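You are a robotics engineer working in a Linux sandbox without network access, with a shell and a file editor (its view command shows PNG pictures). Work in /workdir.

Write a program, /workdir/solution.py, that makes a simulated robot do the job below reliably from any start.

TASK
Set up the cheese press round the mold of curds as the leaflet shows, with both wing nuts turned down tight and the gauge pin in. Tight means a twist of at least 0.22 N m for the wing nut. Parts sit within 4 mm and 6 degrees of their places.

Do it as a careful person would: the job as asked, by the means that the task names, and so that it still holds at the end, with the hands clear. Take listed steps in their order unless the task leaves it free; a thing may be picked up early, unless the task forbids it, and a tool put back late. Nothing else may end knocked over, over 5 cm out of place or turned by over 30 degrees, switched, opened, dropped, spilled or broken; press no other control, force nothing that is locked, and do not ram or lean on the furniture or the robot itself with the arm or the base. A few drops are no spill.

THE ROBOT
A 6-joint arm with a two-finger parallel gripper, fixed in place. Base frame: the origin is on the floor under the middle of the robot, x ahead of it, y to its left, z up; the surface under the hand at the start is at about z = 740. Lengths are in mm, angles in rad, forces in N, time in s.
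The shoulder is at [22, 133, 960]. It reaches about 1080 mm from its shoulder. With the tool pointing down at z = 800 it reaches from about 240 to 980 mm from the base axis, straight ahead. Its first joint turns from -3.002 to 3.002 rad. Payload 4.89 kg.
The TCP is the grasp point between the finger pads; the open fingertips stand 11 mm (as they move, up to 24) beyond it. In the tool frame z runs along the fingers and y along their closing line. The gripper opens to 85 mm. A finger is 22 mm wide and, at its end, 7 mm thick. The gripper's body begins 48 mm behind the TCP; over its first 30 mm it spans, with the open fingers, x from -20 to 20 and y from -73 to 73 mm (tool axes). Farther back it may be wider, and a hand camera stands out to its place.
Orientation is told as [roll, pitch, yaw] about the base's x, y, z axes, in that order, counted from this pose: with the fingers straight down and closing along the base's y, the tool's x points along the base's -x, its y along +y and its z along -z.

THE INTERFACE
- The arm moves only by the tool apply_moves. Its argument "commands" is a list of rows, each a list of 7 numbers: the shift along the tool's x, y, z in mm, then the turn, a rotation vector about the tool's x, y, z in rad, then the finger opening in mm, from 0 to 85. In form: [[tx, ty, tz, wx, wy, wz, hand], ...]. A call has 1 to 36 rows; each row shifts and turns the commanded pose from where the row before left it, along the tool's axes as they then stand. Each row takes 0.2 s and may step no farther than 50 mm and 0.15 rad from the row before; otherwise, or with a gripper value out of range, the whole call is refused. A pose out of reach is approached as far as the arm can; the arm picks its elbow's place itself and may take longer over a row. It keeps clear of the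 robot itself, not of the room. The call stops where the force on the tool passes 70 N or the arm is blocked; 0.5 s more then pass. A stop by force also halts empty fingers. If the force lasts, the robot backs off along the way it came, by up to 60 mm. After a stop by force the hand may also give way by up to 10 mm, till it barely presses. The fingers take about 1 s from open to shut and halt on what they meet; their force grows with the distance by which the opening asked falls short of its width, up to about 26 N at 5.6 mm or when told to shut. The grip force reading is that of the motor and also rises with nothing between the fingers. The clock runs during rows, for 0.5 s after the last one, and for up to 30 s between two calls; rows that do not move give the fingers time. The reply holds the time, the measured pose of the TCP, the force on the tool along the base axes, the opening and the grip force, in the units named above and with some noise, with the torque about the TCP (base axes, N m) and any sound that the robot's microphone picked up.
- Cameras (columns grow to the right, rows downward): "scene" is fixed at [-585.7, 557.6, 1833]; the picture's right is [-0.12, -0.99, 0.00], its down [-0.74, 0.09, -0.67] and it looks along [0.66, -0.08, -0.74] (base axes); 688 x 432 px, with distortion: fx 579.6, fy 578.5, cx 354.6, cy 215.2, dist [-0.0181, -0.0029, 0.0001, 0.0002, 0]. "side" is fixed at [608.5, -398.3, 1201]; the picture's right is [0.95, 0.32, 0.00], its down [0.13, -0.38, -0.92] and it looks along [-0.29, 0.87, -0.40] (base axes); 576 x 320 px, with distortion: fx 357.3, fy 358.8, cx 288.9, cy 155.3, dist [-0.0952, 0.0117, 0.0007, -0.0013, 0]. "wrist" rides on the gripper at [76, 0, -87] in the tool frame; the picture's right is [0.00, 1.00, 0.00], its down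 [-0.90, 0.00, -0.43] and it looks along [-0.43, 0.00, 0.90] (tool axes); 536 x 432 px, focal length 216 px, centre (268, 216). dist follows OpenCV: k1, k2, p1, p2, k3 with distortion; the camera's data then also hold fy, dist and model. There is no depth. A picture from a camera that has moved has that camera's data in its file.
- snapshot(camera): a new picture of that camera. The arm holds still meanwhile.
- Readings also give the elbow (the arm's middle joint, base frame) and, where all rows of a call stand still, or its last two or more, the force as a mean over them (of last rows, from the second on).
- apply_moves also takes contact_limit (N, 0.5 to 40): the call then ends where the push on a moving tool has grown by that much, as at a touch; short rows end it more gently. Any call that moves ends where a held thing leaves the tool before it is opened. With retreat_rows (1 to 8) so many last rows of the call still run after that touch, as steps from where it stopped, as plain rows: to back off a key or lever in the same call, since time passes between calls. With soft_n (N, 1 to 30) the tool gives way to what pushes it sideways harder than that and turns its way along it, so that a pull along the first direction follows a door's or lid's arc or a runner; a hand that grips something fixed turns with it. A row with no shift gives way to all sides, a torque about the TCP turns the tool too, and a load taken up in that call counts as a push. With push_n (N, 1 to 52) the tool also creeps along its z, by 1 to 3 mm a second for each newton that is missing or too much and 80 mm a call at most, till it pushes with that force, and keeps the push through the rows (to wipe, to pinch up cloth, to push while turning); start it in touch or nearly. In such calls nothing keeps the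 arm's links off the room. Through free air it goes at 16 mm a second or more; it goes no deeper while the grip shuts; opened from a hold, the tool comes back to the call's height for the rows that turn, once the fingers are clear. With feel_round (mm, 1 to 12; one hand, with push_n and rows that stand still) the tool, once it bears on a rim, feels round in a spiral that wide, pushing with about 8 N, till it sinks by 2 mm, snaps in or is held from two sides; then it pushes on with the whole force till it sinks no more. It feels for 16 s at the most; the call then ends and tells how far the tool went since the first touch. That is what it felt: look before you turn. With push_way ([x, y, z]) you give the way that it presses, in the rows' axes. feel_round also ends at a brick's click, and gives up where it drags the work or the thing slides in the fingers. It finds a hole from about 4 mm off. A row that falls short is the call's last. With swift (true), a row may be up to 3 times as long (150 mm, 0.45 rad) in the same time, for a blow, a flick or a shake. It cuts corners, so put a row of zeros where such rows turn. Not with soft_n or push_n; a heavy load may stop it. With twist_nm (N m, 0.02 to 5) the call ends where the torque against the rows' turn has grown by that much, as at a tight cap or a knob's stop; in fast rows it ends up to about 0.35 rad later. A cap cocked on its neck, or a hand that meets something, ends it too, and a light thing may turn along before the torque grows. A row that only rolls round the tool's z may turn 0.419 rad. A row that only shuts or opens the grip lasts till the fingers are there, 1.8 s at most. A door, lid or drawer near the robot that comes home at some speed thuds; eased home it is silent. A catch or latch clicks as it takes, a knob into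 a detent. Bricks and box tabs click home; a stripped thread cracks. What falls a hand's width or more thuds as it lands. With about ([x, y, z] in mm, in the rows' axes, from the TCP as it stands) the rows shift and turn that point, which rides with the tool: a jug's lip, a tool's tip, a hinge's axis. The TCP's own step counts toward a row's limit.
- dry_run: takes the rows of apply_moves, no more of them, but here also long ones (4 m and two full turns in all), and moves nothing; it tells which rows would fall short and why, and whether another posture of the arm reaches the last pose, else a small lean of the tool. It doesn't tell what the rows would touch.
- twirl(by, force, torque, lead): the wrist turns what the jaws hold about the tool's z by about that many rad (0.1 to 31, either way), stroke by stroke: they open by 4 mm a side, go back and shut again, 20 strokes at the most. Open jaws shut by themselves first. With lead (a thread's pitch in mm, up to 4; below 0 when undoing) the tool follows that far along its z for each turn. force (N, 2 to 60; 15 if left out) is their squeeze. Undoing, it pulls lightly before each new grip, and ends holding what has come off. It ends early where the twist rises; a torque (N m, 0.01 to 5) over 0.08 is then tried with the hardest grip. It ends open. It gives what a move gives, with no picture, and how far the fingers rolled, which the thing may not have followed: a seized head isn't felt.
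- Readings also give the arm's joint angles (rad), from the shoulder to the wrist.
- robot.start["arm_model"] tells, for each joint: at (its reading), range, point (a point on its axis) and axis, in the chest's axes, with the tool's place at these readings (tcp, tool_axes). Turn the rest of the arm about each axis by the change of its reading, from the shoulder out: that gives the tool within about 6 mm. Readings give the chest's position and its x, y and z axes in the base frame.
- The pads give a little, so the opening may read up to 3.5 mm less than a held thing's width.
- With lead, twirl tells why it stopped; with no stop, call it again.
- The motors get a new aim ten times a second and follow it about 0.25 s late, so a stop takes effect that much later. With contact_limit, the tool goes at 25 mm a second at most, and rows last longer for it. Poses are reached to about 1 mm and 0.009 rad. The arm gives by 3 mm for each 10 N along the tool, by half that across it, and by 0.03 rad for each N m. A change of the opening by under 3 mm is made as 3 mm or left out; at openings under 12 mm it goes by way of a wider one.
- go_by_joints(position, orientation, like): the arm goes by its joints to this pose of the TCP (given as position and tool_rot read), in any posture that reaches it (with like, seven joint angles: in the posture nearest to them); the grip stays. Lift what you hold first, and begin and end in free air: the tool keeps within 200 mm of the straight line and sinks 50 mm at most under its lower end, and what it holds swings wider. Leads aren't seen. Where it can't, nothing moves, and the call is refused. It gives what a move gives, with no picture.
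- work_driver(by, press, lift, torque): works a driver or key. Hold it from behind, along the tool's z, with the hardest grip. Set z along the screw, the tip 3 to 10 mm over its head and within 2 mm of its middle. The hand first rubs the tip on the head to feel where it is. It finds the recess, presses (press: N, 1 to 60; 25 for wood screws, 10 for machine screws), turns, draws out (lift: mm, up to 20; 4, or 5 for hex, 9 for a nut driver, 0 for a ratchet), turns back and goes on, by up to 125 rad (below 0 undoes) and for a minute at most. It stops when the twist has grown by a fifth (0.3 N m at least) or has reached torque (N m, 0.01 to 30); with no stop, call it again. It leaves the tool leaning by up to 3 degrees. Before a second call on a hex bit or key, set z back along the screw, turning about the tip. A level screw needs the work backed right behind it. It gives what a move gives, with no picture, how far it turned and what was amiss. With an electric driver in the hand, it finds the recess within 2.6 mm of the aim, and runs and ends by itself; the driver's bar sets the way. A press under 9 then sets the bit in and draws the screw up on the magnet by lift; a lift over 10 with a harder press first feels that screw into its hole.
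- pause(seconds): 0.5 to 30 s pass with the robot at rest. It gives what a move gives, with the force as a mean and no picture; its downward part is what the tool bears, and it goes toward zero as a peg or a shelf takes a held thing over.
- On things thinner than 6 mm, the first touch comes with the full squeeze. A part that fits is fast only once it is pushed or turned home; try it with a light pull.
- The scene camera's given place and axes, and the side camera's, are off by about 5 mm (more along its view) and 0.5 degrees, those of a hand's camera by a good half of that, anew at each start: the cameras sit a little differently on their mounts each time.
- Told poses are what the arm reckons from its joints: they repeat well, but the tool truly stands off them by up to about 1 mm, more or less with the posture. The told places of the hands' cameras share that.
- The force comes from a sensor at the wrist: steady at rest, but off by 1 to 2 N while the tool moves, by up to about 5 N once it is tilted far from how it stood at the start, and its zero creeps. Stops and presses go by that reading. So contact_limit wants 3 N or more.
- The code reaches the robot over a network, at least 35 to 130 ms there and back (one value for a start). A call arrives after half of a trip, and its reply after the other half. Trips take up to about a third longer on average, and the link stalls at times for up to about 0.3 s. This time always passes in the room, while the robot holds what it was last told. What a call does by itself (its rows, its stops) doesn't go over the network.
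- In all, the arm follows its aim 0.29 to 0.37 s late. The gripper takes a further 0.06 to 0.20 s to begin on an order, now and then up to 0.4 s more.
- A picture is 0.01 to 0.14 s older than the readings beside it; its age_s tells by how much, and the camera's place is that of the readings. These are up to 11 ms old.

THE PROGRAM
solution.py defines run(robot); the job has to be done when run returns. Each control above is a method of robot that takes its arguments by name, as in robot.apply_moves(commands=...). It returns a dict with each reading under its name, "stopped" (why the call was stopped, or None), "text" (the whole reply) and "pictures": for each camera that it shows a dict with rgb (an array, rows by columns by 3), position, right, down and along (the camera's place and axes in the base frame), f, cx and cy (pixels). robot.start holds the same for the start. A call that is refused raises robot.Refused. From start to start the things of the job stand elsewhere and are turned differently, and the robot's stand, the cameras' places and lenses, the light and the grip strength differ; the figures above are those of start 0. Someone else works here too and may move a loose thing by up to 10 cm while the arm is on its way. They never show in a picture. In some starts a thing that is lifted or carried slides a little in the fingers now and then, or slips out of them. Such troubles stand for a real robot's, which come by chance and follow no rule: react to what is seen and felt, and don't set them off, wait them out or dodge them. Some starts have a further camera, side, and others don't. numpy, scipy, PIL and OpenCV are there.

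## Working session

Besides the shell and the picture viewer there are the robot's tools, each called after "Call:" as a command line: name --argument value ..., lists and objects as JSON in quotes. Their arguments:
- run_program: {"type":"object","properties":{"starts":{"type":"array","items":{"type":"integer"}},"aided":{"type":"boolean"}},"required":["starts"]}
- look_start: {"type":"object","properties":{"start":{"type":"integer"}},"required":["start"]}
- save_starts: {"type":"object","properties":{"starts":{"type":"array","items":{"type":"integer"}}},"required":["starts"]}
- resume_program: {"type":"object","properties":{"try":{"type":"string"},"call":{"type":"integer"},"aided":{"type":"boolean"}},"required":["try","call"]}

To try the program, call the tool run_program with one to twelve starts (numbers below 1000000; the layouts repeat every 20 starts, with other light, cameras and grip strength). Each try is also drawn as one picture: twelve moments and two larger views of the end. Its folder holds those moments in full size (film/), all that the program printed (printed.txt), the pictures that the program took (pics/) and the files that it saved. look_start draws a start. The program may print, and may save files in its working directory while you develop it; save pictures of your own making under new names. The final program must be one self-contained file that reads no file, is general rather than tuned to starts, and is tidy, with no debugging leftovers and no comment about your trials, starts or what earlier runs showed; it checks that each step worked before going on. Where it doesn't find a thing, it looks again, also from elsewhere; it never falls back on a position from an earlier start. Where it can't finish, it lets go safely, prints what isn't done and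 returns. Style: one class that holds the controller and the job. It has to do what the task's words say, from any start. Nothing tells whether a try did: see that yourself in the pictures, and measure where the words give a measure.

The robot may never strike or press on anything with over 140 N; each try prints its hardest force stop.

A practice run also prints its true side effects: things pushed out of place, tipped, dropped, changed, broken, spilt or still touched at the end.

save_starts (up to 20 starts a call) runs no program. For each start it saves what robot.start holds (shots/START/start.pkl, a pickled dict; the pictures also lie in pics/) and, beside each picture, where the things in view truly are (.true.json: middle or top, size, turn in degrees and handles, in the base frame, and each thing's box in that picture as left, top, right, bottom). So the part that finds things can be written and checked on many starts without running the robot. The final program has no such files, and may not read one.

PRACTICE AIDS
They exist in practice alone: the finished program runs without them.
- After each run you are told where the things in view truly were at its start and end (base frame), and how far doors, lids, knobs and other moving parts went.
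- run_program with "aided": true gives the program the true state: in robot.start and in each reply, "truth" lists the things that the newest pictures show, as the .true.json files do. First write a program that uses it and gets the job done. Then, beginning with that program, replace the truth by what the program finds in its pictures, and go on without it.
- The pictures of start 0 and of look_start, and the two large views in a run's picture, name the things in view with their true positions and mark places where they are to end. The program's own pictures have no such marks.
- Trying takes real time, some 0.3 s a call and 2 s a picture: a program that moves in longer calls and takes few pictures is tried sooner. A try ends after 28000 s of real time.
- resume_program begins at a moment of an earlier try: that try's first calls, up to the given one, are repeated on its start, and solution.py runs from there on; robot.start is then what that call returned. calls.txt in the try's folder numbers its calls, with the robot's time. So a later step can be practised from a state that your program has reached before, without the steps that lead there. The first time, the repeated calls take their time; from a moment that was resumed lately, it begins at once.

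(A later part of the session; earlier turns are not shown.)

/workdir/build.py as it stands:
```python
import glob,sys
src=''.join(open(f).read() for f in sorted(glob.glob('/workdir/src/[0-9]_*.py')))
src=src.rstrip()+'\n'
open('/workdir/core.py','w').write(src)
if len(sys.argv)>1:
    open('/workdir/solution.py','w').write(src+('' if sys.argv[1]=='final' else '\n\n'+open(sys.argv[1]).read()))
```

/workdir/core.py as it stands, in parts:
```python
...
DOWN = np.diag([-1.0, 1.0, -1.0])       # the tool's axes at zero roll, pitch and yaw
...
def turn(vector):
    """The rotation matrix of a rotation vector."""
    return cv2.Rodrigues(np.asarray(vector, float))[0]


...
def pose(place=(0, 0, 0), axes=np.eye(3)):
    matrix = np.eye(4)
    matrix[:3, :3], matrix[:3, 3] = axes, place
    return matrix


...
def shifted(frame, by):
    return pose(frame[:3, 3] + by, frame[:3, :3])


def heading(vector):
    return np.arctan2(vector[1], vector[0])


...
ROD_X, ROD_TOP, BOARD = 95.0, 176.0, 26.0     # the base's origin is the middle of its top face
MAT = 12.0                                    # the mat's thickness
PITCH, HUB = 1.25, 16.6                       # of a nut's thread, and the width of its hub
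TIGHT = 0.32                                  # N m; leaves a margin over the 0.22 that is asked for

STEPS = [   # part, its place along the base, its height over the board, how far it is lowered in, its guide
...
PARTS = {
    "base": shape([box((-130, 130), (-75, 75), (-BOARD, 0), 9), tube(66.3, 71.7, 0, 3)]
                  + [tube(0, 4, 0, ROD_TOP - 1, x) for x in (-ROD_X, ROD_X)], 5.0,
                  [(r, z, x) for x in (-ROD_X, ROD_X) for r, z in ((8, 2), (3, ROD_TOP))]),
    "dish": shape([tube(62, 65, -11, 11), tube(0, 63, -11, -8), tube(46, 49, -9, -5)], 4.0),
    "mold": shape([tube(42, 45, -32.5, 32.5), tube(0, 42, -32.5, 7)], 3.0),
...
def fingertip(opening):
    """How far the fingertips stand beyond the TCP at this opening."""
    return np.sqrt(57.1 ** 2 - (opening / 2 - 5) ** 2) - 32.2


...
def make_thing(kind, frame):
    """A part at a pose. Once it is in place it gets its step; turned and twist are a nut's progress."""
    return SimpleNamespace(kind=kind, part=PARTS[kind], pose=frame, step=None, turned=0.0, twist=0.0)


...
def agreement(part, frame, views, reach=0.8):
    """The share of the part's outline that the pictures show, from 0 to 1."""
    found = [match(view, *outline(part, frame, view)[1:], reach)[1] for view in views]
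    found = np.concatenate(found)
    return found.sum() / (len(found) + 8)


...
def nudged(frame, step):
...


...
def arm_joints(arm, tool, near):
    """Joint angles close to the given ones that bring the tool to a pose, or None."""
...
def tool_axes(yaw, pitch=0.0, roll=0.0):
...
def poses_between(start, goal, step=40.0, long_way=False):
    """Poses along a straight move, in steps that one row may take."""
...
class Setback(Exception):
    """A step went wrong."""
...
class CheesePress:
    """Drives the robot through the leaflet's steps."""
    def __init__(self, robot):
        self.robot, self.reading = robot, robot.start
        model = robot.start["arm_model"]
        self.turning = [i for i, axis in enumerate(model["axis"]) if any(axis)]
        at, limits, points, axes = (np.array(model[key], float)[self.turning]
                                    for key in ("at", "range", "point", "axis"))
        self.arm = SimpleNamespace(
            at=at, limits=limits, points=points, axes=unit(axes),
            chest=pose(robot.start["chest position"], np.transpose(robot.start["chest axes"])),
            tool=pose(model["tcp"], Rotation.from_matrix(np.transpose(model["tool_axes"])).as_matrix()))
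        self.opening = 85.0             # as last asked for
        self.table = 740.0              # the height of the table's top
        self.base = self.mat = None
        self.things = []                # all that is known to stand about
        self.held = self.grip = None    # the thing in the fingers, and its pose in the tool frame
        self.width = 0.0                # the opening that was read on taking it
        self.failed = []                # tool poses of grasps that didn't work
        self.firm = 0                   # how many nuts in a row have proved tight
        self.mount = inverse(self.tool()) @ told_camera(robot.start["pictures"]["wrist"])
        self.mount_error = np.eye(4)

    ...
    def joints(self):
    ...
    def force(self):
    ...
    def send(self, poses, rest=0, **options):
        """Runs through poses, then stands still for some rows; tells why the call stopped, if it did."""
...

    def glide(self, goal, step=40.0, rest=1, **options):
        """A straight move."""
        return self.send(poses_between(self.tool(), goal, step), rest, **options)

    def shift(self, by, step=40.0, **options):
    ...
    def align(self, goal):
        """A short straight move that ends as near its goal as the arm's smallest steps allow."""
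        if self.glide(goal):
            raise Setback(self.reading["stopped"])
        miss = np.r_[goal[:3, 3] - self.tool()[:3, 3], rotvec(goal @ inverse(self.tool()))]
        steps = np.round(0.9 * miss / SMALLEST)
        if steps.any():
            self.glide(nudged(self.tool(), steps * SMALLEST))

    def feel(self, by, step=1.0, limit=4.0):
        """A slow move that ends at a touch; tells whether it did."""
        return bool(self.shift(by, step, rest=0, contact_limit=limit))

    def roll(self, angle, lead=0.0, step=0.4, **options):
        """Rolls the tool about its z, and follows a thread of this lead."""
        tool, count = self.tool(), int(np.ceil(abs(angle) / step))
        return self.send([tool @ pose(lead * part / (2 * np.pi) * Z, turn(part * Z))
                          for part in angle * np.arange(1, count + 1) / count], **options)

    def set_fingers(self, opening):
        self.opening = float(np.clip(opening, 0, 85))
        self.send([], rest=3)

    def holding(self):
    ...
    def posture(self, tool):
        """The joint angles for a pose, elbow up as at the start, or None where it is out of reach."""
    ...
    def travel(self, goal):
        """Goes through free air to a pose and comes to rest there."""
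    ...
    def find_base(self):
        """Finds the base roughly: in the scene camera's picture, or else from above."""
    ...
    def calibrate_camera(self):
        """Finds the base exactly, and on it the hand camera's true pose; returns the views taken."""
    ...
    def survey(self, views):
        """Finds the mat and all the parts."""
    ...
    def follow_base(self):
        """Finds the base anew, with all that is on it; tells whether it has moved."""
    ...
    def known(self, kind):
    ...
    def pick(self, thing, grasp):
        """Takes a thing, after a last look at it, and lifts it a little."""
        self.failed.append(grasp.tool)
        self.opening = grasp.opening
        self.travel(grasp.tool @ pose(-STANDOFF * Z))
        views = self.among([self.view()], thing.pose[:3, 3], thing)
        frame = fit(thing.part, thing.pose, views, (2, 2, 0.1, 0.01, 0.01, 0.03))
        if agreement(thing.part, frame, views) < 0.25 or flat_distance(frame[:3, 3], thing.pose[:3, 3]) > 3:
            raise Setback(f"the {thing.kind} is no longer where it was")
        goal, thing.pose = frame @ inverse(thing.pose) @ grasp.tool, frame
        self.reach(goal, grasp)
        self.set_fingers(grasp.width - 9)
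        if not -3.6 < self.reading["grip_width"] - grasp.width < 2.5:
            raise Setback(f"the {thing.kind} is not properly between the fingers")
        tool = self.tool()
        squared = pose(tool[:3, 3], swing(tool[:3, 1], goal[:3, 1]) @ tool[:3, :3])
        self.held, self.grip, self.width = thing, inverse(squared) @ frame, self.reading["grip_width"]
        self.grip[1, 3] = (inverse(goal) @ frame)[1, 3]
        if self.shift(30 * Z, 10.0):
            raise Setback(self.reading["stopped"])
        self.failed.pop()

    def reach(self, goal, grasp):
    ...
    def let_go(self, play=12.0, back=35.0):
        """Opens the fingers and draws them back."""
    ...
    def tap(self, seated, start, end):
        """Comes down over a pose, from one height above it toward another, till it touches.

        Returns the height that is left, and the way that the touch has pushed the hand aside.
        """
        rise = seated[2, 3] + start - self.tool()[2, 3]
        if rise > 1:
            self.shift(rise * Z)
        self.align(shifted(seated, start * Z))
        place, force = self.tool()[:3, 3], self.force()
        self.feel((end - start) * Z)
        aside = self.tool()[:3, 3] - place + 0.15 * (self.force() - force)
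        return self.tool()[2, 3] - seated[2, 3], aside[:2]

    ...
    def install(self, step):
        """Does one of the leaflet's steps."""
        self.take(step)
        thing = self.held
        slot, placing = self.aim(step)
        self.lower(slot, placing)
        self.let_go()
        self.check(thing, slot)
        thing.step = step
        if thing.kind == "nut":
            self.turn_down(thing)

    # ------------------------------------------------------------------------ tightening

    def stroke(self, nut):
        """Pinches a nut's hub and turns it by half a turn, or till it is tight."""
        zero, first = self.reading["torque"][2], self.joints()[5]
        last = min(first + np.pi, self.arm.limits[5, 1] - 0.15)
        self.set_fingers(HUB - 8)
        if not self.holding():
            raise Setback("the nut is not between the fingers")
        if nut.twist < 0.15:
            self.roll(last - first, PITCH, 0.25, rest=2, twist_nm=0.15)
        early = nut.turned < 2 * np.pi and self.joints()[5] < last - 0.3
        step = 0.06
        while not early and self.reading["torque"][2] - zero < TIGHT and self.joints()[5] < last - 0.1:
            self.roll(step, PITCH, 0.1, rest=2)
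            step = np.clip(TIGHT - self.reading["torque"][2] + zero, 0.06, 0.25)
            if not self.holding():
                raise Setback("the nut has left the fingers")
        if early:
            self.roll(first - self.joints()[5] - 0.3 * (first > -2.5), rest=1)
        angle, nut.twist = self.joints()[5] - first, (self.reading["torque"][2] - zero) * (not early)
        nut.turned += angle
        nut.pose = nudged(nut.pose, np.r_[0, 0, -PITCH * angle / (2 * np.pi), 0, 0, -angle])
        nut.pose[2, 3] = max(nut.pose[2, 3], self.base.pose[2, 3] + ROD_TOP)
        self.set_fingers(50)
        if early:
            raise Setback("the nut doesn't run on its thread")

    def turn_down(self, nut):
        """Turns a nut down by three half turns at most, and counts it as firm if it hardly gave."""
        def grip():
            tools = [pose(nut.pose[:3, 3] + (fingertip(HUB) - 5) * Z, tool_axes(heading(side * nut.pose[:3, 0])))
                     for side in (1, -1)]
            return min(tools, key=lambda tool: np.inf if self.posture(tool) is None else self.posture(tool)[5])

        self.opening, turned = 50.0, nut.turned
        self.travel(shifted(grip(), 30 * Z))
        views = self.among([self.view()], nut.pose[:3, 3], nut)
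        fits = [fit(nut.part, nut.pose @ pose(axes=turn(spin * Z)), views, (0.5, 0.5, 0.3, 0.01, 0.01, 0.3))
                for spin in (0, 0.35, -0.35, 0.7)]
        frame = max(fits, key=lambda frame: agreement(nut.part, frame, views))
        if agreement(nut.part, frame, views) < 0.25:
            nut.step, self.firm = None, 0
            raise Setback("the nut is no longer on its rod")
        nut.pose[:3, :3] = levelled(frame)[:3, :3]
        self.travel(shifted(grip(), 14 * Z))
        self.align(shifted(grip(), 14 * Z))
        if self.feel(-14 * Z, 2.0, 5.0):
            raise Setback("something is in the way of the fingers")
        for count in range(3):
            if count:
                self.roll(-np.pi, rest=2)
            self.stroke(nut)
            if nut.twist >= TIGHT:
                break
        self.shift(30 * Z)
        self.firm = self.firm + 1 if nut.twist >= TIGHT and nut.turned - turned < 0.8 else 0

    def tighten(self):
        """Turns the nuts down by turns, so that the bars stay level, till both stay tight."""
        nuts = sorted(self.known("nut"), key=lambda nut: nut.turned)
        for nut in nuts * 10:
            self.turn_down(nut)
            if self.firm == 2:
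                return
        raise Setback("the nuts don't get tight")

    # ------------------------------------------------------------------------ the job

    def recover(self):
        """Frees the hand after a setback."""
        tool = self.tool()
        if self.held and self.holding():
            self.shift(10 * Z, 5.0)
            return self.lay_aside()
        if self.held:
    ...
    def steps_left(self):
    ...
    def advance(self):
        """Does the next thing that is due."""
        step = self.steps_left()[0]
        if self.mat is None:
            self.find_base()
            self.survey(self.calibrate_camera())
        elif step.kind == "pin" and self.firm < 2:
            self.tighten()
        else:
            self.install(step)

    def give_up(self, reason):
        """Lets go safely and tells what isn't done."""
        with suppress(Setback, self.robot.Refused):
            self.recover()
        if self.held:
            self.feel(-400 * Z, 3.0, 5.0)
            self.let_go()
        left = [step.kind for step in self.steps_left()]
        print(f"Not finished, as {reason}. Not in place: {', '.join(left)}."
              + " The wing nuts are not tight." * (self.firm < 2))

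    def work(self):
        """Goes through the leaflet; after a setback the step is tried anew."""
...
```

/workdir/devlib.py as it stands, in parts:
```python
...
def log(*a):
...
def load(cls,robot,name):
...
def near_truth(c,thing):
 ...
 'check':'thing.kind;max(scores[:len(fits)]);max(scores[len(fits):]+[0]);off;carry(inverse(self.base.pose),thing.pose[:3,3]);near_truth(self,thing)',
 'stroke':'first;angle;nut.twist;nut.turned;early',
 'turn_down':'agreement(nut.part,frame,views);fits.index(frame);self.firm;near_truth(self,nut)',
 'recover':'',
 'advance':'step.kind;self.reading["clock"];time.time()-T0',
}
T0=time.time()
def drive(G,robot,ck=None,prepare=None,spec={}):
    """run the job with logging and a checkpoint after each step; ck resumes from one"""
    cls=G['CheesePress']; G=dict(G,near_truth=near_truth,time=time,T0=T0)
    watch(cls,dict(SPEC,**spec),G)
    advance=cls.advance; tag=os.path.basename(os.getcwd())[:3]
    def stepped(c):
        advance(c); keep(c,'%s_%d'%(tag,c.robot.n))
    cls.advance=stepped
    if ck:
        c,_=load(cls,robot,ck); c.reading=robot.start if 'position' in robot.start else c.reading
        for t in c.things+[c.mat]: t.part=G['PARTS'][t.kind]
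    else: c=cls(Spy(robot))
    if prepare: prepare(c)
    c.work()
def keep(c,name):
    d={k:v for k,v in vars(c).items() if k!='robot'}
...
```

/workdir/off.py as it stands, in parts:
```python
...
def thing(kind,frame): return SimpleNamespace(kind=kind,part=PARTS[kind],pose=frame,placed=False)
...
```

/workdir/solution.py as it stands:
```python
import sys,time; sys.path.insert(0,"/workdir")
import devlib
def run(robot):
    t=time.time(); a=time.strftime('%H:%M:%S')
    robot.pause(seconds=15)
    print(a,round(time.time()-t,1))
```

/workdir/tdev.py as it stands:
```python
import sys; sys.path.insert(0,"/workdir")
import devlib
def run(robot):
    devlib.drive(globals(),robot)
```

Call:
run_program --starts '[0,3,4,5,6,7,8,10]' --aided true

```text
start 0: the program ran to its end; ended at 16 s after 1 calls; force stops 0; side effects: none; picture: runs/024_start0/film.png
truly, at the start (base frame, mm): cheese press base middle [361.0, 530.0, 853.0], turned -45.0 degrees; whey dish middle [230.0, 725.0, 763.0], turned -45.0 degrees; curd mold middle [88.0, 767.0, 784.0], turned -45.0 degrees; follower disc middle [103.0, 568.0, 766.0], turned 113.0 degrees; pusher block middle [-17.0, 686.0, 771.0], turned -63.0 degrees; press bar middle [254.0, 463.0, 760.0], turned 130.0 degrees; top bar middle [626.0, 385.0, 758.0], turned -45.0 degrees; spring seat middle [402.0, 254.0, 756.0], turned -137.0 degrees; press spring middle [615.0, 130.0, 756.0], turned 123.0 degrees; brass collar middle [477.0, 257.0, 756.0], turned -87.0 degrees; spring seat middle [496.0, 325.0, 756.0], turned 73.0 degrees; press spring middle [392.0, 183.0, 749.0], turned 135.0 degrees; brass collar middle [617.0, 275.0, 756.0], turned -102.0 degrees; gauge pin middle [530.0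, 170.0, 792.0], turned -45.0 degrees; wing nut middle [504.0, 99.0, 750.0], turned 66.0 degrees; wing nut middle [519.0, 371.0, 760.0], turned 90.0 degrees
truly, at the end (base frame, mm): cheese press base middle [361.0, 530.0, 853.0], turned -45.0 degrees; whey dish middle [230.0, 725.0, 763.0], turned -45.0 degrees; curd mold middle [88.0, 767.0, 784.0], turned -45.0 degrees; follower disc middle [103.0, 568.0, 766.0], turned 113.0 degrees; pusher block middle [-17.0, 686.0, 771.0], turned -63.0 degrees; press bar middle [254.0, 463.0, 760.0], turned 130.0 degrees; top bar middle [626.0, 385.0, 758.0], turned -45.0 degrees; spring seat middle [402.0, 254.0, 756.0], turned -137.0 degrees; press spring middle [615.0, 130.0, 756.0], turned 123.0 degrees; brass collar middle [477.0, 257.0, 756.0], turned -87.0 degrees; spring seat middle [496.0, 325.0, 756.0], turned 73.0 degrees; press spring middle [392.0, 183.0, 749.0], turned 135.0 degrees; brass collar middle [617.0, 275.0, 756.0], turned -102.0 degrees; gauge pin middle [530.0, 170.0, 792.0], turned -45.0 degrees; wing nut middle [504.0, 99.0, 750.0], turned 66.0 degrees; wing nut middle [519.0, 371.0, 760.0], turned 90.0 degrees
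13:45:12 21.3

start 3: the program ran to its end; ended at 16 s after 1 calls; force stops 0; side effects: none; picture: runs/024_start3/film.png
truly, at the start (base frame, mm): cheese press base middle [431.0, 601.0, 853.0], turned -45.0 degrees; whey dish middle [301.0, 795.0, 763.0], turned -45.0 degrees; curd mold middle [159.0, 838.0, 784.0], turned -45.0 degrees; follower disc middle [123.0, 615.0, 764.0], turned -55.0 degrees; pusher block middle [215.0, 684.0, 771.0], turned -34.0 degrees; press bar middle [325.0, 495.0, 760.0], turned -45.0 degrees; top bar middle [697.0, 456.0, 758.0], turned -45.0 degrees; spring seat middle [675.0, 273.0, 756.0], turned -72.0 degrees; press spring middle [641.0, 451.0, 768.0], turned -60.0 degrees; brass collar middle [643.0, 165.0, 744.0], turned -133.0 degrees; spring seat middle [422.0, 264.0, 744.0], turned -75.0 degrees; press spring middle [576.0, 486.0, 768.0], turned 93.0 degrees; brass collar middle [679.0, 209.0, 744.0], turned -56.0 degrees; gauge pin middle [601.0, 240.0, 792.0], turned -45.0 degrees; wing nut middle [438.0, 324.0, 760.0], turned -14.0 degrees; wing nut middle [516.0, 332.0, 760.0], turned -132.0 degrees
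truly, at the end (base frame, mm): cheese press base middle [431.0, 601.0, 853.0], turned -45.0 degrees; whey dish middle [301.0, 795.0, 763.0], turned -45.0 degrees; curd mold middle [159.0, 838.0, 784.0], turned -45.0 degrees; follower disc middle [123.0, 615.0, 764.0], turned -55.0 degrees; pusher block middle [215.0, 684.0, 771.0], turned -34.0 degrees; press bar middle [325.0, 495.0, 760.0], turned -45.0 degrees; top bar middle [697.0, 456.0, 758.0], turned -45.0 degrees; spring seat middle [675.0, 273.0, 756.0], turned -72.0 degrees; press spring middle [641.0, 451.0, 768.0], turned -60.0 degrees; brass collar middle [643.0, 165.0, 744.0], turned -133.0 degrees; spring seat middle [422.0, 264.0, 744.0], turned -75.0 degrees; press spring middle [576.0, 486.0, 768.0], turned 93.0 degrees; brass collar middle [679.0, 209.0, 744.0], turned -56.0 degrees; gauge pin middle [601.0, 240.0, 792.0], turned -45.0 degrees; wing nut middle [438.0, 324.0, 760.0], turned -14.0 degrees; wing nut middle [516.0, 332.0, 760.0], turned -132.0 degrees
13:44:33 23.9

start 4: the program ran to its end; ended at 16 s after 1 calls; force stops 0; side effects: none; picture: runs/024_start4/film.png
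truly, at the start (base frame, mm): cheese press base middle [396.0, 566.0, 853.0], turned -45.0 degrees; whey dish middle [265.0, 760.0, 763.0], turned -45.0 degrees; curd mold middle [124.0, 803.0, 784.0], turned -45.0 degrees; follower disc middle [147.0, 612.0, 766.0], turned 30.0 degrees; pusher block middle [-32.0, 744.0, 769.0], turned -171.0 degrees; press bar middle [290.0, 460.0, 760.0], turned -45.0 degrees; top bar middle [661.0, 421.0, 758.0], turned -45.0 degrees; spring seat middle [571.0, 320.0, 756.0], turned 178.0 degrees; press spring middle [491.0, 155.0, 756.0], turned -31.0 degrees; brass collar middle [618.0, 204.0, 756.0], turned -154.0 degrees; spring seat middle [428.0, 230.0, 744.0], turned 41.0 degrees; press spring middle [633.0, 257.0, 768.0], turned 166.0 degrees; brass collar middle [545.0, 264.0, 756.0], turned -121.0 degrees; gauge pin middle [566.0, 205.0, 792.0], turned -45.0 degrees; wing nut middle [619.0, 348.0, 760.0], turned 175.0 degrees; wing nut middle [580.0, 161.0, 760.0], turned -58.0 degrees
truly, at the end (base frame, mm): cheese press base middle [396.0, 566.0, 853.0], turned -45.0 degrees; whey dish middle [265.0, 760.0, 763.0], turned -45.0 degrees; curd mold middle [124.0, 803.0, 784.0], turned -45.0 degrees; follower disc middle [147.0, 612.0, 766.0], turned 30.0 degrees; pusher block middle [-32.0, 744.0, 769.0], turned -171.0 degrees; press bar middle [290.0, 460.0, 760.0], turned -45.0 degrees; top bar middle [661.0, 421.0, 758.0], turned -45.0 degrees; spring seat middle [571.0, 320.0, 756.0], turned 178.0 degrees; press spring middle [491.0, 155.0, 756.0], turned -31.0 degrees; brass collar middle [618.0, 204.0, 756.0], turned -154.0 degrees; spring seat middle [428.0, 230.0, 744.0], turned 41.0 degrees; press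 spring middle [633.0, 257.0, 768.0], turned 166.0 degrees; brass collar middle [545.0, 264.0, 756.0], turned -121.0 degrees; gauge pin middle [566.0, 205.0, 792.0], turned -45.0 degrees; wing nut middle [619.0, 348.0, 760.0], turned 175.0 degrees; wing nut middle [580.0, 161.0, 760.0], turned -58.0 degrees
13:44:33 24.8

start 5: the program ran to its end; ended at 16 s after 1 calls; force stops 0; side effects: none; picture: runs/024_start5/film.png
truly, at the start (base frame, mm): cheese press base middle [431.0, 672.0, 853.0], turned -45.0 degrees; whey dish middle [301.0, 866.0, 763.0], turned -45.0 degrees; curd mold middle [159.0, 909.0, 784.0], turned -45.0 degrees; follower disc middle [127.0, 668.0, 762.0], turned 46.0 degrees; pusher block middle [58.0, 850.0, 771.0], turned 25.0 degrees; press bar middle [325.0, 566.0, 760.0], turned -45.0 degrees; top bar middle [762.0, 481.0, 758.0], turned -129.0 degrees; spring seat middle [509.0, 260.0, 744.0], turned 132.0 degrees; press spring middle [648.0, 572.0, 768.0], turned 84.0 degrees; brass collar middle [506.0, 337.0, 756.0], turned 158.0 degrees; spring seat middle [509.0, 448.0, 756.0], turned -39.0 degrees; press spring middle [462.0, 306.0, 756.0], turned -52.0 degrees; brass collar middle [674.0, 359.0, 756.0], turned -24.0 degrees; gauge pin middle [601.0, 311.0, 792.0], turned -45.0 degrees; wing nut middle [477.0, 399.0, 760.0], turned -133.0 degrees; wing nut middle [629.0, 387.0, 760.0], turned -45.0 degrees
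truly, at the end (base frame, mm): cheese press base middle [431.0, 672.0, 853.0], turned -45.0 degrees; whey dish middle [301.0, 866.0, 763.0], turned -45.0 degrees; curd mold middle [159.0, 909.0, 784.0], turned -45.0 degrees; follower disc middle [127.0, 668.0, 762.0], turned 46.0 degrees; pusher block middle [58.0, 850.0, 771.0], turned 25.0 degrees; press bar middle [325.0, 566.0, 760.0], turned -45.0 degrees; top bar middle [762.0, 481.0, 758.0], turned -129.0 degrees; spring seat middle [509.0, 260.0, 744.0], turned 132.0 degrees; press spring middle [648.0, 572.0, 768.0], turned 84.0 degrees; brass collar middle [506.0, 337.0, 756.0], turned 158.0 degrees; spring seat middle [509.0, 448.0, 756.0], turned -39.0 degrees; press spring middle [462.0, 306.0, 756.0], turned -52.0 degrees; brass collar middle [674.0, 359.0, 756.0], turned -24.0 degrees; gauge pin middle [601.0, 311.0, 792.0], turned -45.0 degrees; wing nut middle [477.0, 399.0, 760.0], turned -133.0 degrees; wing nut middle [629.0, 387.0, 760.0], turned -45.0 degrees
13:45:09 22.0

start 6: the program ran to its end; ended at 16 s after 1 calls; force stops 0; side effects: none; picture: runs/024_start6/film.png
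truly, at the start (base frame, mm): cheese press base middle [431.0, 530.0, 853.0], turned -45.0 degrees; whey dish middle [301.0, 725.0, 763.0], turned -45.0 degrees; curd mold middle [159.0, 767.0, 784.0], turned -45.0 degrees; follower disc middle [155.0, 562.0, 766.0], turned 155.0 degrees; pusher block middle [66.0, 637.0, 771.0], turned -40.0 degrees; press bar middle [308.0, 442.0, 760.0], turned -49.0 degrees; top bar middle [697.0, 385.0, 758.0], turned -45.0 degrees; spring seat middle [580.0, 272.0, 756.0], turned 5.0 degrees; press spring middle [673.0, 141.0, 749.0], turned 44.0 degrees; brass collar middle [476.0, 165.0, 744.0], turned 173.0 degrees; spring seat middle [749.0, 234.0, 744.0], turned -63.0 degrees; press spring middle [649.0, 297.0, 768.0], turned -19.0 degrees; brass collar middle [423.0, 255.0, 751.0], turned -15.0 degrees; gauge pin middle [601.0, 170.0, 792.0], turned -45.0 degrees; wing nut middle [640.0, 221.0, 760.0], turned -127.0 degrees; wing nut middle [601.0, 113.0, 760.0], turned -58.0 degrees
truly, at the end (base frame, mm): cheese press base middle [431.0, 530.0, 853.0], turned -45.0 degrees; whey dish middle [301.0, 725.0, 763.0], turned -45.0 degrees; curd mold middle [159.0, 767.0, 784.0], turned -45.0 degrees; follower disc middle [155.0, 562.0, 766.0], turned 155.0 degrees; pusher block middle [66.0, 637.0, 771.0], turned -40.0 degrees; press bar middle [308.0, 442.0, 760.0], turned -49.0 degrees; top bar middle [697.0, 385.0, 758.0], turned -45.0 degrees; spring seat middle [580.0, 272.0, 756.0], turned 5.0 degrees; press spring middle [673.0, 141.0, 749.0], turned 44.0 degrees; brass collar middle [476.0, 165.0, 744.0], turned 173.0 degrees; spring seat middle [749.0, 234.0, 744.0], turned -63.0 degrees; press spring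 middle [649.0, 297.0, 768.0], turned -19.0 degrees; brass collar middle [423.0, 255.0, 751.0], turned -15.0 degrees; gauge pin middle [601.0, 170.0, 792.0], turned -45.0 degrees; wing nut middle [640.0, 221.0, 760.0], turned -127.0 degrees; wing nut middle [601.0, 113.0, 760.0], turned -58.0 degrees
13:44:32 24.9

start 7: the program ran to its end; ended at 16 s after 1 calls; force stops 0; side effects: none; picture: runs/024_start7/film.png
truly, at the start (base frame, mm): cheese press base middle [467.0, 495.0, 853.0], turned -45.0 degrees; whey dish middle [336.0, 689.0, 763.0], turned -45.0 degrees; curd mold middle [194.0, 732.0, 784.0], turned -45.0 degrees; follower disc middle [198.0, 571.0, 766.0], turned -72.0 degrees; pusher block middle [88.0, 656.0, 771.0], turned -33.0 degrees; press bar middle [361.0, 389.0, 760.0], turned -45.0 degrees; top bar middle [732.0, 350.0, 758.0], turned -45.0 degrees; spring seat middle [653.0, 360.0, 756.0], turned -77.0 degrees; press spring middle [678.0, 122.0, 768.0], turned -108.0 degrees; brass collar middle [833.0, 241.0, 744.0], turned 38.0 degrees; spring seat middle [659.0, 36.0, 744.0], turned -53.0 degrees; press spring middle [735.0, 214.0, 768.0], turned -176.0 degrees; brass collar middle [694.0, 294.0, 756.0], turned 143.0 degrees; gauge pin middle [636.0, 134.0, 792.0], turned -45.0 degrees; wing nut middle [516.0, 158.0, 750.0], turned 47.0 degrees; wing nut middle [730.0, 147.0, 749.0], turned 72.0 degrees
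truly, at the end (base frame, mm): cheese press base middle [467.0, 495.0, 853.0], turned -45.0 degrees; whey dish middle [336.0, 689.0, 763.0], turned -45.0 degrees; curd mold middle [194.0, 732.0, 784.0], turned -45.0 degrees; follower disc middle [198.0, 571.0, 766.0], turned -72.0 degrees; pusher block middle [88.0, 656.0, 771.0], turned -33.0 degrees; press bar middle [361.0, 389.0, 760.0], turned -45.0 degrees; top bar middle [732.0, 350.0, 758.0], turned -45.0 degrees; spring seat middle [653.0, 360.0, 756.0], turned -77.0 degrees; press spring middle [678.0, 122.0, 768.0], turned -108.0 degrees; brass collar middle [833.0, 241.0, 744.0], turned 38.0 degrees; spring seat middle [659.0, 36.0, 744.0], turned -53.0 degrees; press spring middle [735.0, 214.0, 768.0], turned -176.0 degrees; brass collar middle [694.0, 294.0, 756.0], turned 143.0 degrees; gauge pin middle [636.0, 134.0, 792.0], turned -45.0 degrees; wing nut middle [516.0, 158.0, 750.0], turned 47.0 degrees; wing nut middle [730.0, 147.0, 749.0], turned 72.0 degrees
13:44:31 25.3

start 8: the program ran to its end; ended at 16 s after 1 calls; force stops 0; side effects: none; picture: runs/024_start8/film.png
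truly, at the start (base frame, mm): cheese press base middle [467.0, 707.0, 853.0], turned -45.0 degrees; whey dish middle [336.0, 902.0, 763.0], turned -45.0 degrees; curd mold middle [194.0, 944.0, 784.0], turned -45.0 degrees; follower disc middle [223.0, 795.0, 766.0], turned -45.0 degrees; pusher block middle [78.0, 805.0, 768.0], turned -148.0 degrees; press bar middle [328.0, 636.0, 760.0], turned -61.0 degrees; top bar middle [728.0, 593.0, 758.0], turned 142.0 degrees; spring seat middle [709.0, 520.0, 756.0], turned 103.0 degrees; press spring middle [530.0, 431.0, 768.0], turned -178.0 degrees; brass collar middle [734.0, 423.0, 756.0], turned -150.0 degrees; spring seat middle [627.0, 271.0, 752.0], turned -3.0 degrees; press spring middle [559.0, 304.0, 749.0], turned -44.0 degrees; brass collar middle [764.0, 479.0, 756.0], turned -162.0 degrees; gauge pin middle [636.0, 346.0, 792.0], turned -45.0 degrees; wing nut middle [496.0, 488.0, 760.0], turned 71.0 degrees; wing nut middle [711.0, 362.0, 760.0], turned -135.0 degrees
truly, at the end (base frame, mm): cheese press base middle [467.0, 707.0, 853.0], turned -45.0 degrees; whey dish middle [336.0, 902.0, 763.0], turned -45.0 degrees; curd mold middle [194.0, 944.0, 784.0], turned -45.0 degrees; follower disc middle [223.0, 795.0, 766.0], turned -45.0 degrees; pusher block middle [78.0, 805.0, 768.0], turned -148.0 degrees; press bar middle [328.0, 636.0, 760.0], turned -61.0 degrees; top bar middle [728.0, 593.0, 758.0], turned 142.0 degrees; spring seat middle [709.0, 520.0, 756.0], turned 103.0 degrees; press spring middle [530.0, 431.0, 768.0], turned -178.0 degrees; brass collar middle [734.0, 423.0, 756.0], turned -150.0 degrees; spring seat middle [627.0, 271.0, 752.0], turned -3.0 degrees; press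 spring middle [559.0, 304.0, 749.0], turned -44.0 degrees; brass collar middle [764.0, 479.0, 756.0], turned -162.0 degrees; gauge pin middle [636.0, 346.0, 792.0], turned -45.0 degrees; wing nut middle [496.0, 488.0, 760.0], turned 71.0 degrees; wing nut middle [711.0, 362.0, 760.0], turned -135.0 degrees
13:45:09 20.7

start 10: the program ran to its end; ended at 16 s after 1 calls; force stops 0; side effects: none; picture: runs/024_start10/film.png
truly, at the start (base frame, mm): cheese press base middle [431.0, 460.0, 853.0], turned -45.0 degrees; whey dish middle [301.0, 654.0, 763.0], turned -45.0 degrees; curd mold middle [159.0, 697.0, 784.0], turned -45.0 degrees; follower disc middle [164.0, 518.0, 766.0], turned 146.0 degrees; pusher block middle [19.0, 566.0, 766.0], turned -5.0 degrees; press bar middle [350.0, 305.0, 760.0], turned 130.0 degrees; top bar middle [724.0, 314.0, 758.0], turned -148.0 degrees; spring seat middle [508.0, 175.0, 756.0], turned -7.0 degrees; press spring middle [498.0, 48.0, 756.0], turned -87.0 degrees; brass collar middle [687.0, 179.0, 756.0], turned -128.0 degrees; spring seat middle [555.0, 258.0, 756.0], turned 40.0 degrees; press spring middle [687.0, 125.0, 768.0], turned 81.0 degrees; brass collar middle [762.0, 145.0, 744.0], turned -96.0 degrees; gauge pin middle [601.0, 99.0, 792.0], turned -45.0 degrees; wing nut middle [480.0, 226.0, 760.0], turned -1.0 degrees; wing nut middle [615.0, 11.0, 748.0], turned -100.0 degrees
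truly, at the end (base frame, mm): cheese press base middle [431.0, 460.0, 853.0], turned -45.0 degrees; whey dish middle [301.0, 654.0, 763.0], turned -45.0 degrees; curd mold middle [159.0, 697.0, 784.0], turned -45.0 degrees; follower disc middle [164.0, 518.0, 766.0], turned 146.0 degrees; pusher block middle [19.0, 566.0, 766.0], turned -5.0 degrees; press bar middle [350.0, 305.0, 760.0], turned 130.0 degrees; top bar middle [724.0, 314.0, 758.0], turned -148.0 degrees; spring seat middle [508.0, 175.0, 756.0], turned -7.0 degrees; press spring middle [498.0, 48.0, 756.0], turned -87.0 degrees; brass collar middle [687.0, 179.0, 756.0], turned -128.0 degrees; spring seat middle [555.0, 258.0, 756.0], turned 40.0 degrees; press spring middle [687.0, 125.0, 768.0], turned 81.0 degrees; brass collar middle [762.0, 145.0, 744.0], turned -96.0 degrees; gauge pin middle [601.0, 99.0, 792.0], turned -45.0 degrees; wing nut middle [480.0, 226.0, 760.0], turned -1.0 degrees; wing nut middle [615.0, 11.0, 748.0], turned -100.0 degrees
13:45:07 20.7
```

```bash
cd /workdir; awk '/^  #637 /,/^  #665 /' runs/021_start2/log.txt | grep '^  #' | sed 's/ r=.*//' | cut -c1-100; sed -n '637,666p' runs/021_start2/calls.txt | awk '{printf "%s:%s ", $1,$2}'
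```

```text
  #637 apply n=2  t=1143 p=[ 507.5  652.5 1004.5]
  #638 apply n=16  t=1148 p=[759.6 253.6 929.3]
  #639 snap wrist
  #640 apply n=4  t=1150 p=[747.3 154.4 929.3]
  #641 snap wrist
  #642 apply n=5  t=1151 p=[659.  249.  929.8]
  #643 snap wrist
  #644 apply n=4  t=1155 p=[706.5 205.4 883.1]
  #645 snap wrist
  #646 apply n=11 {'contact_limit': 5.0} t=1158 p=[706.  206.1 852.5]
  #647 apply n=2  t=1159 p=[706.4 204.6 850.8]
  #648 apply n=2  t=1160 p=[706.8 205.7 850.9]
  #649 apply n=8 {'contact_limit': 4.0} t=1163 p=[705.7 206.  843.8]
  #650 apply n=3  t=1164 p=[706.5 205.5 843.9]
  #651 apply n=4  t=1166 p=[706.3 205.8 874.1]
  #652 apply n=18  t=1171 p=[ 570.7  583.9 1052.8]
  #653 snap wrist
  #654 apply n=2  t=1172 p=[ 571.7  583.7 1041.6]
  #655 apply n=2  t=1174 p=[ 570.8  584.7 1032.5]
  #656 apply n=2  t=1175 p=[ 570.8  583.6 1032.4]
  #657 apply n=36 {'contact_limit': 4.0} t=1182 p=[571.2 583.7 997.1]
  #658 apply n=22 {'contact_limit': 4.0} t=1188 p=[571.5 583.5 976.9]
  #659 apply n=3  t=1190 p=[571.5 583.4 976.9]
  #660 apply n=4  t=1191 p=[ 571.4  583.4 1012. ]
  #661 apply n=5  t=1193 p=[ 609.   543.4 1063.2]
  #662 snap wrist
  #663 apply n=4  t=1195 p=[ 533.3  623.8 1062.5]
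  #664 snap wrist
  #665 apply n=3  t=1197 p=[ 533.4  624.3 1119.6]
637:1142.6 638:1147.8 639:1147.9 640:1149.5 641:1149.6 642:1151.4 643:1151.5 644:1154.9 645:1155.0 646:1158.0 647:1159.1 648:1160.2 649:1162.6 650:1164.5 651:1166.0 652:1171.0 653:1171.0 654:1172.4 655:1173.5 656:1174.6 657:1182.5 658:1187.9 659:1189.6 660:1191.1 661:1193.0 662:1193.0 663:1194.8 664:1194.9 665:1196.8 
```

```bash
cd /workdir; python3 - <<'EOF'
def sub(path, old, new, count=1):
    s=open(path).read(); assert old in s, (path, old); open(path,'w').write(s.replace(old,new,count))
s=open('src/8_job.py').read()
s='''    # ------------------------------------------------------------------------ tightening

    def stroke(self, nut):
        """Pinches a nut's hub and turns it by half a turn, or till it is tight.

        Near its seat it goes slowly, as there the pads slip on the hub and then drive the wings.
        """
        zero, first = self.reading["torque"][2], self.joints()[5]
        last = min(first + np.pi, self.arm.limits[5, 1] - 0.15)
        stiff = nut.stiff or nut.turned + last - first > RUN + 0.2
        self.opening, twist, creep = HUB - 8, 0.0, 0
        if not stiff:
            stiff = bool(self.roll(last - first, PITCH, twist_nm=0.15 if nut.turned < RUN / 2 else 0.4))
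        while stiff and twist < TIGHT and self.joints()[5] < last - 0.03 and self.holding():
            if creep:
                self.roll(0.02)
                creep -= 1
            elif self.roll(min(0.8, last - self.joints()[5]), PITCH, 0.025, twist_nm=max(0.15, 0.4 - twist)):
                creep = 6
            twist = self.reading["torque"][2] - zero
        if twist >= TIGHT and nut.turned < RUN / 2:     # cocked on its thread
            self.roll(max(-1.5, -2.9 - self.joints()[5]))
            twist = 0.0
        angle = self.joints()[5] - first
        nut.turned, nut.stiff, nut.tight = nut.turned + angle, twist > 0.1, twist >= TIGHT
        nut.pose = nudged(nut.pose, np.r_[0, 0, -PITCH * angle / (2 * np.pi), 0, 0, -angle])
        nut.pose[2, 3] = max(nut.pose[2, 3], self.base.pose[2, 3] + ROD_TOP)

    def turn_down(self, nut):
        """Turns a nut down by six half turns at most, so that the other one can keep up with it."""
        place = nut.pose[:3, 3] + (fingertip(HUB) + 13) * Z
        tools = [pose(place, tool_axes(heading(side * nut.pose[:3, 0]))) for side in (1, -1)]
        tool = min(tools, key=lambda tool: np.inf if self.posture(tool) is None else self.posture(tool)[5])
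        self.opening = 48.0
        self.travel(tool)
        self.align(tool)
        if self.feel(-18 * Z, 3.0, 5.0):
            raise Setback("something is in the way of the fingers")
        for left in range(5, -1, -1):
            self.stroke(nut)
            there, self.opening = self.holding(), 48.0
            if nut.tight or not there or not left or self.joints()[5] < 0.2:
                break
            self.roll(-np.pi)
        self.set_fingers(48)
        self.shift(30 * Z)
        if not there and not self.follow_base() or nut.turned > 1.6 * RUN and not nut.tight:
            nut.step = None
            raise Setback("the nut hasn't taken hold on its rod")

'''+s[s.index('    # ------------------------------------------------------------------------ the job'):]
open('src/8_job.py','w').write(s)
sub('src/8_job.py','''        step = self.steps_left()[0]
        if self.mat is None:
            self.find_base()
            self.survey(self.calibrate_camera())
        elif step.kind == "pin" and self.firm < 2:
            self.tighten()
''','''        step, loose = self.steps_left()[0], [nut for nut in self.known("nut") if not nut.tight]
        if self.mat is None:
            self.find_base()
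            self.survey(self.calibrate_camera())
        elif step.kind == "pin" and loose:
            self.turn_down(min(loose, key=lambda nut: nut.turned))
''')
sub('src/8_job.py','" The wing nuts are not tight." * (self.firm < 2))','" The wing nuts are not tight." * (sum(nut.tight for nut in self.known("nut")) < 2))')
sub('src/5_control.py','        self.firm = 0                   # how many nuts in a row have proved tight\n','')
sub('src/2_parts.py','''turned and twist are a nut's progress."""
    return SimpleNamespace(kind=kind, part=PARTS[kind], pose=frame, step=None, turned=0.0, twist=0.0)''','''the rest is a nut's progress."""
    return SimpleNamespace(kind=kind, part=PARTS[kind], pose=frame, step=None, turned=0.0, stiff=False, tight=False)''')
sub('src/2_parts.py','''PITCH, HUB = 1.25, 16.6                       # of a nut's thread, and the width of its hub
TIGHT = 0.32                                  #''','''PITCH, HUB = 1.25, 16.6                       # of a nut's thread, and the width of its hub
RUN = 5 * 2 * np.pi                           # about how far a nut turns from its rod's tip to its seat
TIGHT = 0.5                                   #''')
sub('src/5_control.py','''        """Rolls the tool about its z, and follows a thread of this lead."""
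        tool, count = self.tool(), int(np.ceil(abs(angle) / step))
        return self.send([tool @ pose(lead * part / (2 * np.pi) * Z, turn(part * Z))
                          for part in angle * np.arange(1, count + 1) / count], **options)
''','''        """Lets the fingers move, then rolls the tool about its z, following a thread of this lead."""
        return self.send([self.tool() @ pose(lead * part / (2 * np.pi) * Z, turn(part * Z))
                          for part in np.linspace(0, angle, 2 + int(abs(angle) / step))], **options)
''')
sub('src/5_control.py','self.send([], rest=3)','self.send([], rest=1)')
sub('src/5_control.py','''    def glide(self, goal, step=40.0, rest=1, **options):
        """A straight move."""
        return self.send(poses_between(self.tool(), goal, step), rest, **options)
''','''    def glide(self, goal, step=40.0, **options):
        """A straight move."""
        return self.send(poses_between(self.tool(), goal, step), **options)
''')
sub('src/5_control.py','self.shift(by, step, rest=0, contact_limit=limit)','self.shift(by, step, contact_limit=limit)')
sub('src/5_control.py','        if self.glide(goal):\n','        if self.glide(goal, rest=1):\n')
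sub('src/7_hands.py','''        if self.shift(30 * Z, 10.0):
            raise Setback(self.reading["stopped"])
        self.failed.pop()
''','''        if self.feel(30 * Z, 10.0, 15.0):
            if self.holding():
                self.glide(tool)
                self.let_go()
            raise Setback(f"the {thing.kind} doesn't come along")
        self.failed.pop()
''')
sub('src/7_hands.py','''        place, force = self.tool()[:3, 3], self.force()
        self.feel((end - start) * Z)
        aside = self.tool()[:3, 3] - place + 0.15 * (self.force() - force)
''','''        tool, force, depths = self.tool(), self.force(), [1]
        while depths[-1] < start - end - 0.5:
            depths.append(depths[-1] + (2 if 8 < depths[-1] < start - end - 8 else 1))
        self.send([shifted(tool, -depth * Z) for depth in depths], contact_limit=4.0)
        aside = (self.tool() - tool)[:3, 3] + 0.15 * (self.force() - force)
''')
sub('src/7_hands.py','        thing.step = step\n','        thing.step, thing.turned = step, 0.0\n')
sub('devlib.py',"'stroke':'first;angle;nut.twist;nut.turned;early'","'stroke':'first;angle;twist;nut.turned;stiff'")
sub('devlib.py',"'turn_down':'agreement(nut.part,frame,views);fits.index(frame);self.firm;near_truth(self,nut)'","'turn_down':'there;nut.tight;near_truth(self,nut)'")
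sub('devlib.py',"self.reading[\"clock\"];time.time()-T0","self.reading[\"clock\"];time.time()-T0;time.process_time()")
EOF
python3 build.py tdev.py; grep -n "stiff and twist" -B8 -A3 core.py | head -40
```

```text
1425-        Near its seat it goes slowly, as there the pads slip on the hub and then drive the wings.
1426-        """
1427-        zero, first = self.reading["torque"][2], self.joints()[5]
1428-        last = min(first + np.pi, self.arm.limits[5, 1] - 0.15)
1429-        stiff = nut.stiff or nut.turned + last - first > RUN + 0.2
1430-        self.opening, twist, creep = HUB - 8, 0.0, 0
1431-        if not stiff:
1432-            stiff = bool(self.roll(last - first, PITCH, twist_nm=0.15 if nut.turned < RUN / 2 else 0.4))
1433:        while stiff and twist < TIGHT and self.joints()[5] < last - 0.03 and self.holding():
1434-            if creep:
1435-                self.roll(0.02)
1436-                creep -= 1
```

```bash
cd /workdir; python3 - <<'EOF'
def sub(path, old, new, count=1):
    s=open(path).read(); assert old in s, (path, old); open(path,'w').write(s.replace(old,new,count))
sub('src/8_job.py','''        if twist >= TIGHT and nut.turned < RUN / 2:     # cocked on its thread
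            self.roll(max(-1.5, -2.9 - self.joints()[5]))
            twist = 0.0
        angle = self.joints()[5] - first
        nut.turned, nut.stiff, nut.tight = nut.turned + angle, twist > 0.1, twist >= TIGHT
''','''        cocked = twist >= TIGHT and nut.turned < RUN / 2
        if cocked:
            self.roll(max(-1.5, -2.9 - self.joints()[5]))
        angle = self.joints()[5] - first
        nut.turned, nut.stiff, nut.tight = nut.turned + angle, twist > 0.1, twist >= TIGHT and not cocked
''')
sub('src/8_job.py','''self.base.pose[2, 3] + ROD_TOP)

''','''self.base.pose[2, 3] + ROD_TOP)
        if cocked:
            raise Setback("the nut jams on its thread")

''')
sub('src/8_job.py','self.joints()[5] < 0.2:','self.joints()[5] < 0.15:')
EOF
python3 build.py tdev.py
cat > mock.py <<'EOF'
"""kinematic stand-in for the robot, for turning the nuts"""
from core import *
import devlib,pickle
class Mock:
    class Refused(Exception): pass
    def __init__(s,c): s.c=c; s.T=c.tool(); s.j=c.joints(); s.w=85; s.t=0; s.turn={}; s.lag=0; s.n=0
    def apply_moves(s,commands,twist_nm=None,contact_limit=None):
        assert 1<=len(commands)<=36; stop=None; s.n+=1; M=M0=getattr(s,'M',0)
        for r in commands:
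            r=np.array(r); only=not r[:5].any()
            assert np.linalg.norm(r[:3])<=50 and np.linalg.norm(r[3:6])<=(0.419 if not r[3:5].any() else 0.15),r
            if abs(max(r[6],16.6)-s.w)>1 and not r[:6].any(): s.t+=0.5
            s.w=max(r[6],16.6); s.T=s.T@pose(r[:3],turn(r[3:6])); s.j=arm_joints(s.c.arm,s.T,s.j); s.t+=.2
            assert abs(s.j[5])<3.054
            if s.w<17:
                k=round(s.T[0,3]/50); s.turn[k]=s.turn.get(k,0)+r[5]; a=s.turn[k]-10*np.pi
                M=0.03 if a<-7 else 0.2 if a<0.54 else 0.2+11*(a-0.54)
                if twist_nm and M-M0>twist_nm: stop='twist'; s.turn[k]-=0.04; M=0.1; break
            else: M=0
        s.t+=.65; s.M=M
        R=s.T[:3,:3]@DOWN.T; y,p,r=Rotation.from_matrix(R).as_euler('ZYX'); J=np.zeros(7); J[s.c.turning]=s.j
        return {'position':s.T[:3,3].copy(),'tool_rot':[r,p,y],'joint angles':J,'torque':[0,0,M],'ft_force':[0,0,0],'grip_width':s.w,'stopped':stop}
d=pickle.load(open('ck/021_637.pkl','rb'))[0]; c=CheesePress.__new__(CheesePress); vars(c).update(d); c.robot=Mock(c)
for n in c.known('nut'): n.turned=0; n.stiff=n.tight=False
while any(not n.tight for n in c.known('nut')):
    c.advance(); print([round(n.turned,2) for n in c.known('nut')],round(c.robot.t),c.robot.n,c.robot.M)
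EOF
python3 mock.py
```

```text
[np.float64(18.85), 0] 41 16 0
[np.float64(18.85), np.float64(18.85)] 84 32 0
[np.float64(32.04), np.float64(18.85)] 129 48 0
[np.float64(32.04), np.float64(32.04)] 169 64 0
```

```bash
cd /workdir; python3 - <<'EOF'
s=open('devlib.py').read()
s=s.replace('''def drive(G,robot,ck=None,prepare=None,spec={}):''','''def drive(G,robot,ck=None,prepare=None,spec={},limit=6300,most=14):''')
s=s.replace('''        advance(c); keep(c,'%s_%d'%(tag,c.robot.n))
''','''        if time.time()-T0>limit or len(trouble)>=most: raise TimeoutError
        try: advance(c)
        except Exception as e:
            trouble.append(e)
            if not isinstance(e,G['Setback']): log(traceback.format_exc()); print('BUG',repr(e))
            raise G['Setback'](str(e))
        keep(c,'%s_%d'%(tag,c.robot.n))
''')
s=s.replace("tag=os.path.basename(os.getcwd())[:3]","tag=os.path.basename(os.getcwd()).replace('start',''); trouble=[]")
s=s.replace('''    c.work()
''','''    try: c.work()
    except TimeoutError: print('CUT OFF at',c.steps_left()[0].kind)
    print('real %.0f s, cpu %.0f s, setbacks'%(time.time()-T0,time.process_time()),[str(e)[:60] for e in trouble])
''')
open('devlib.py','w').write(s)
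EOF
python3 build.py tdev.py; python3 -c "import solution"
```

```text
(no output)
```

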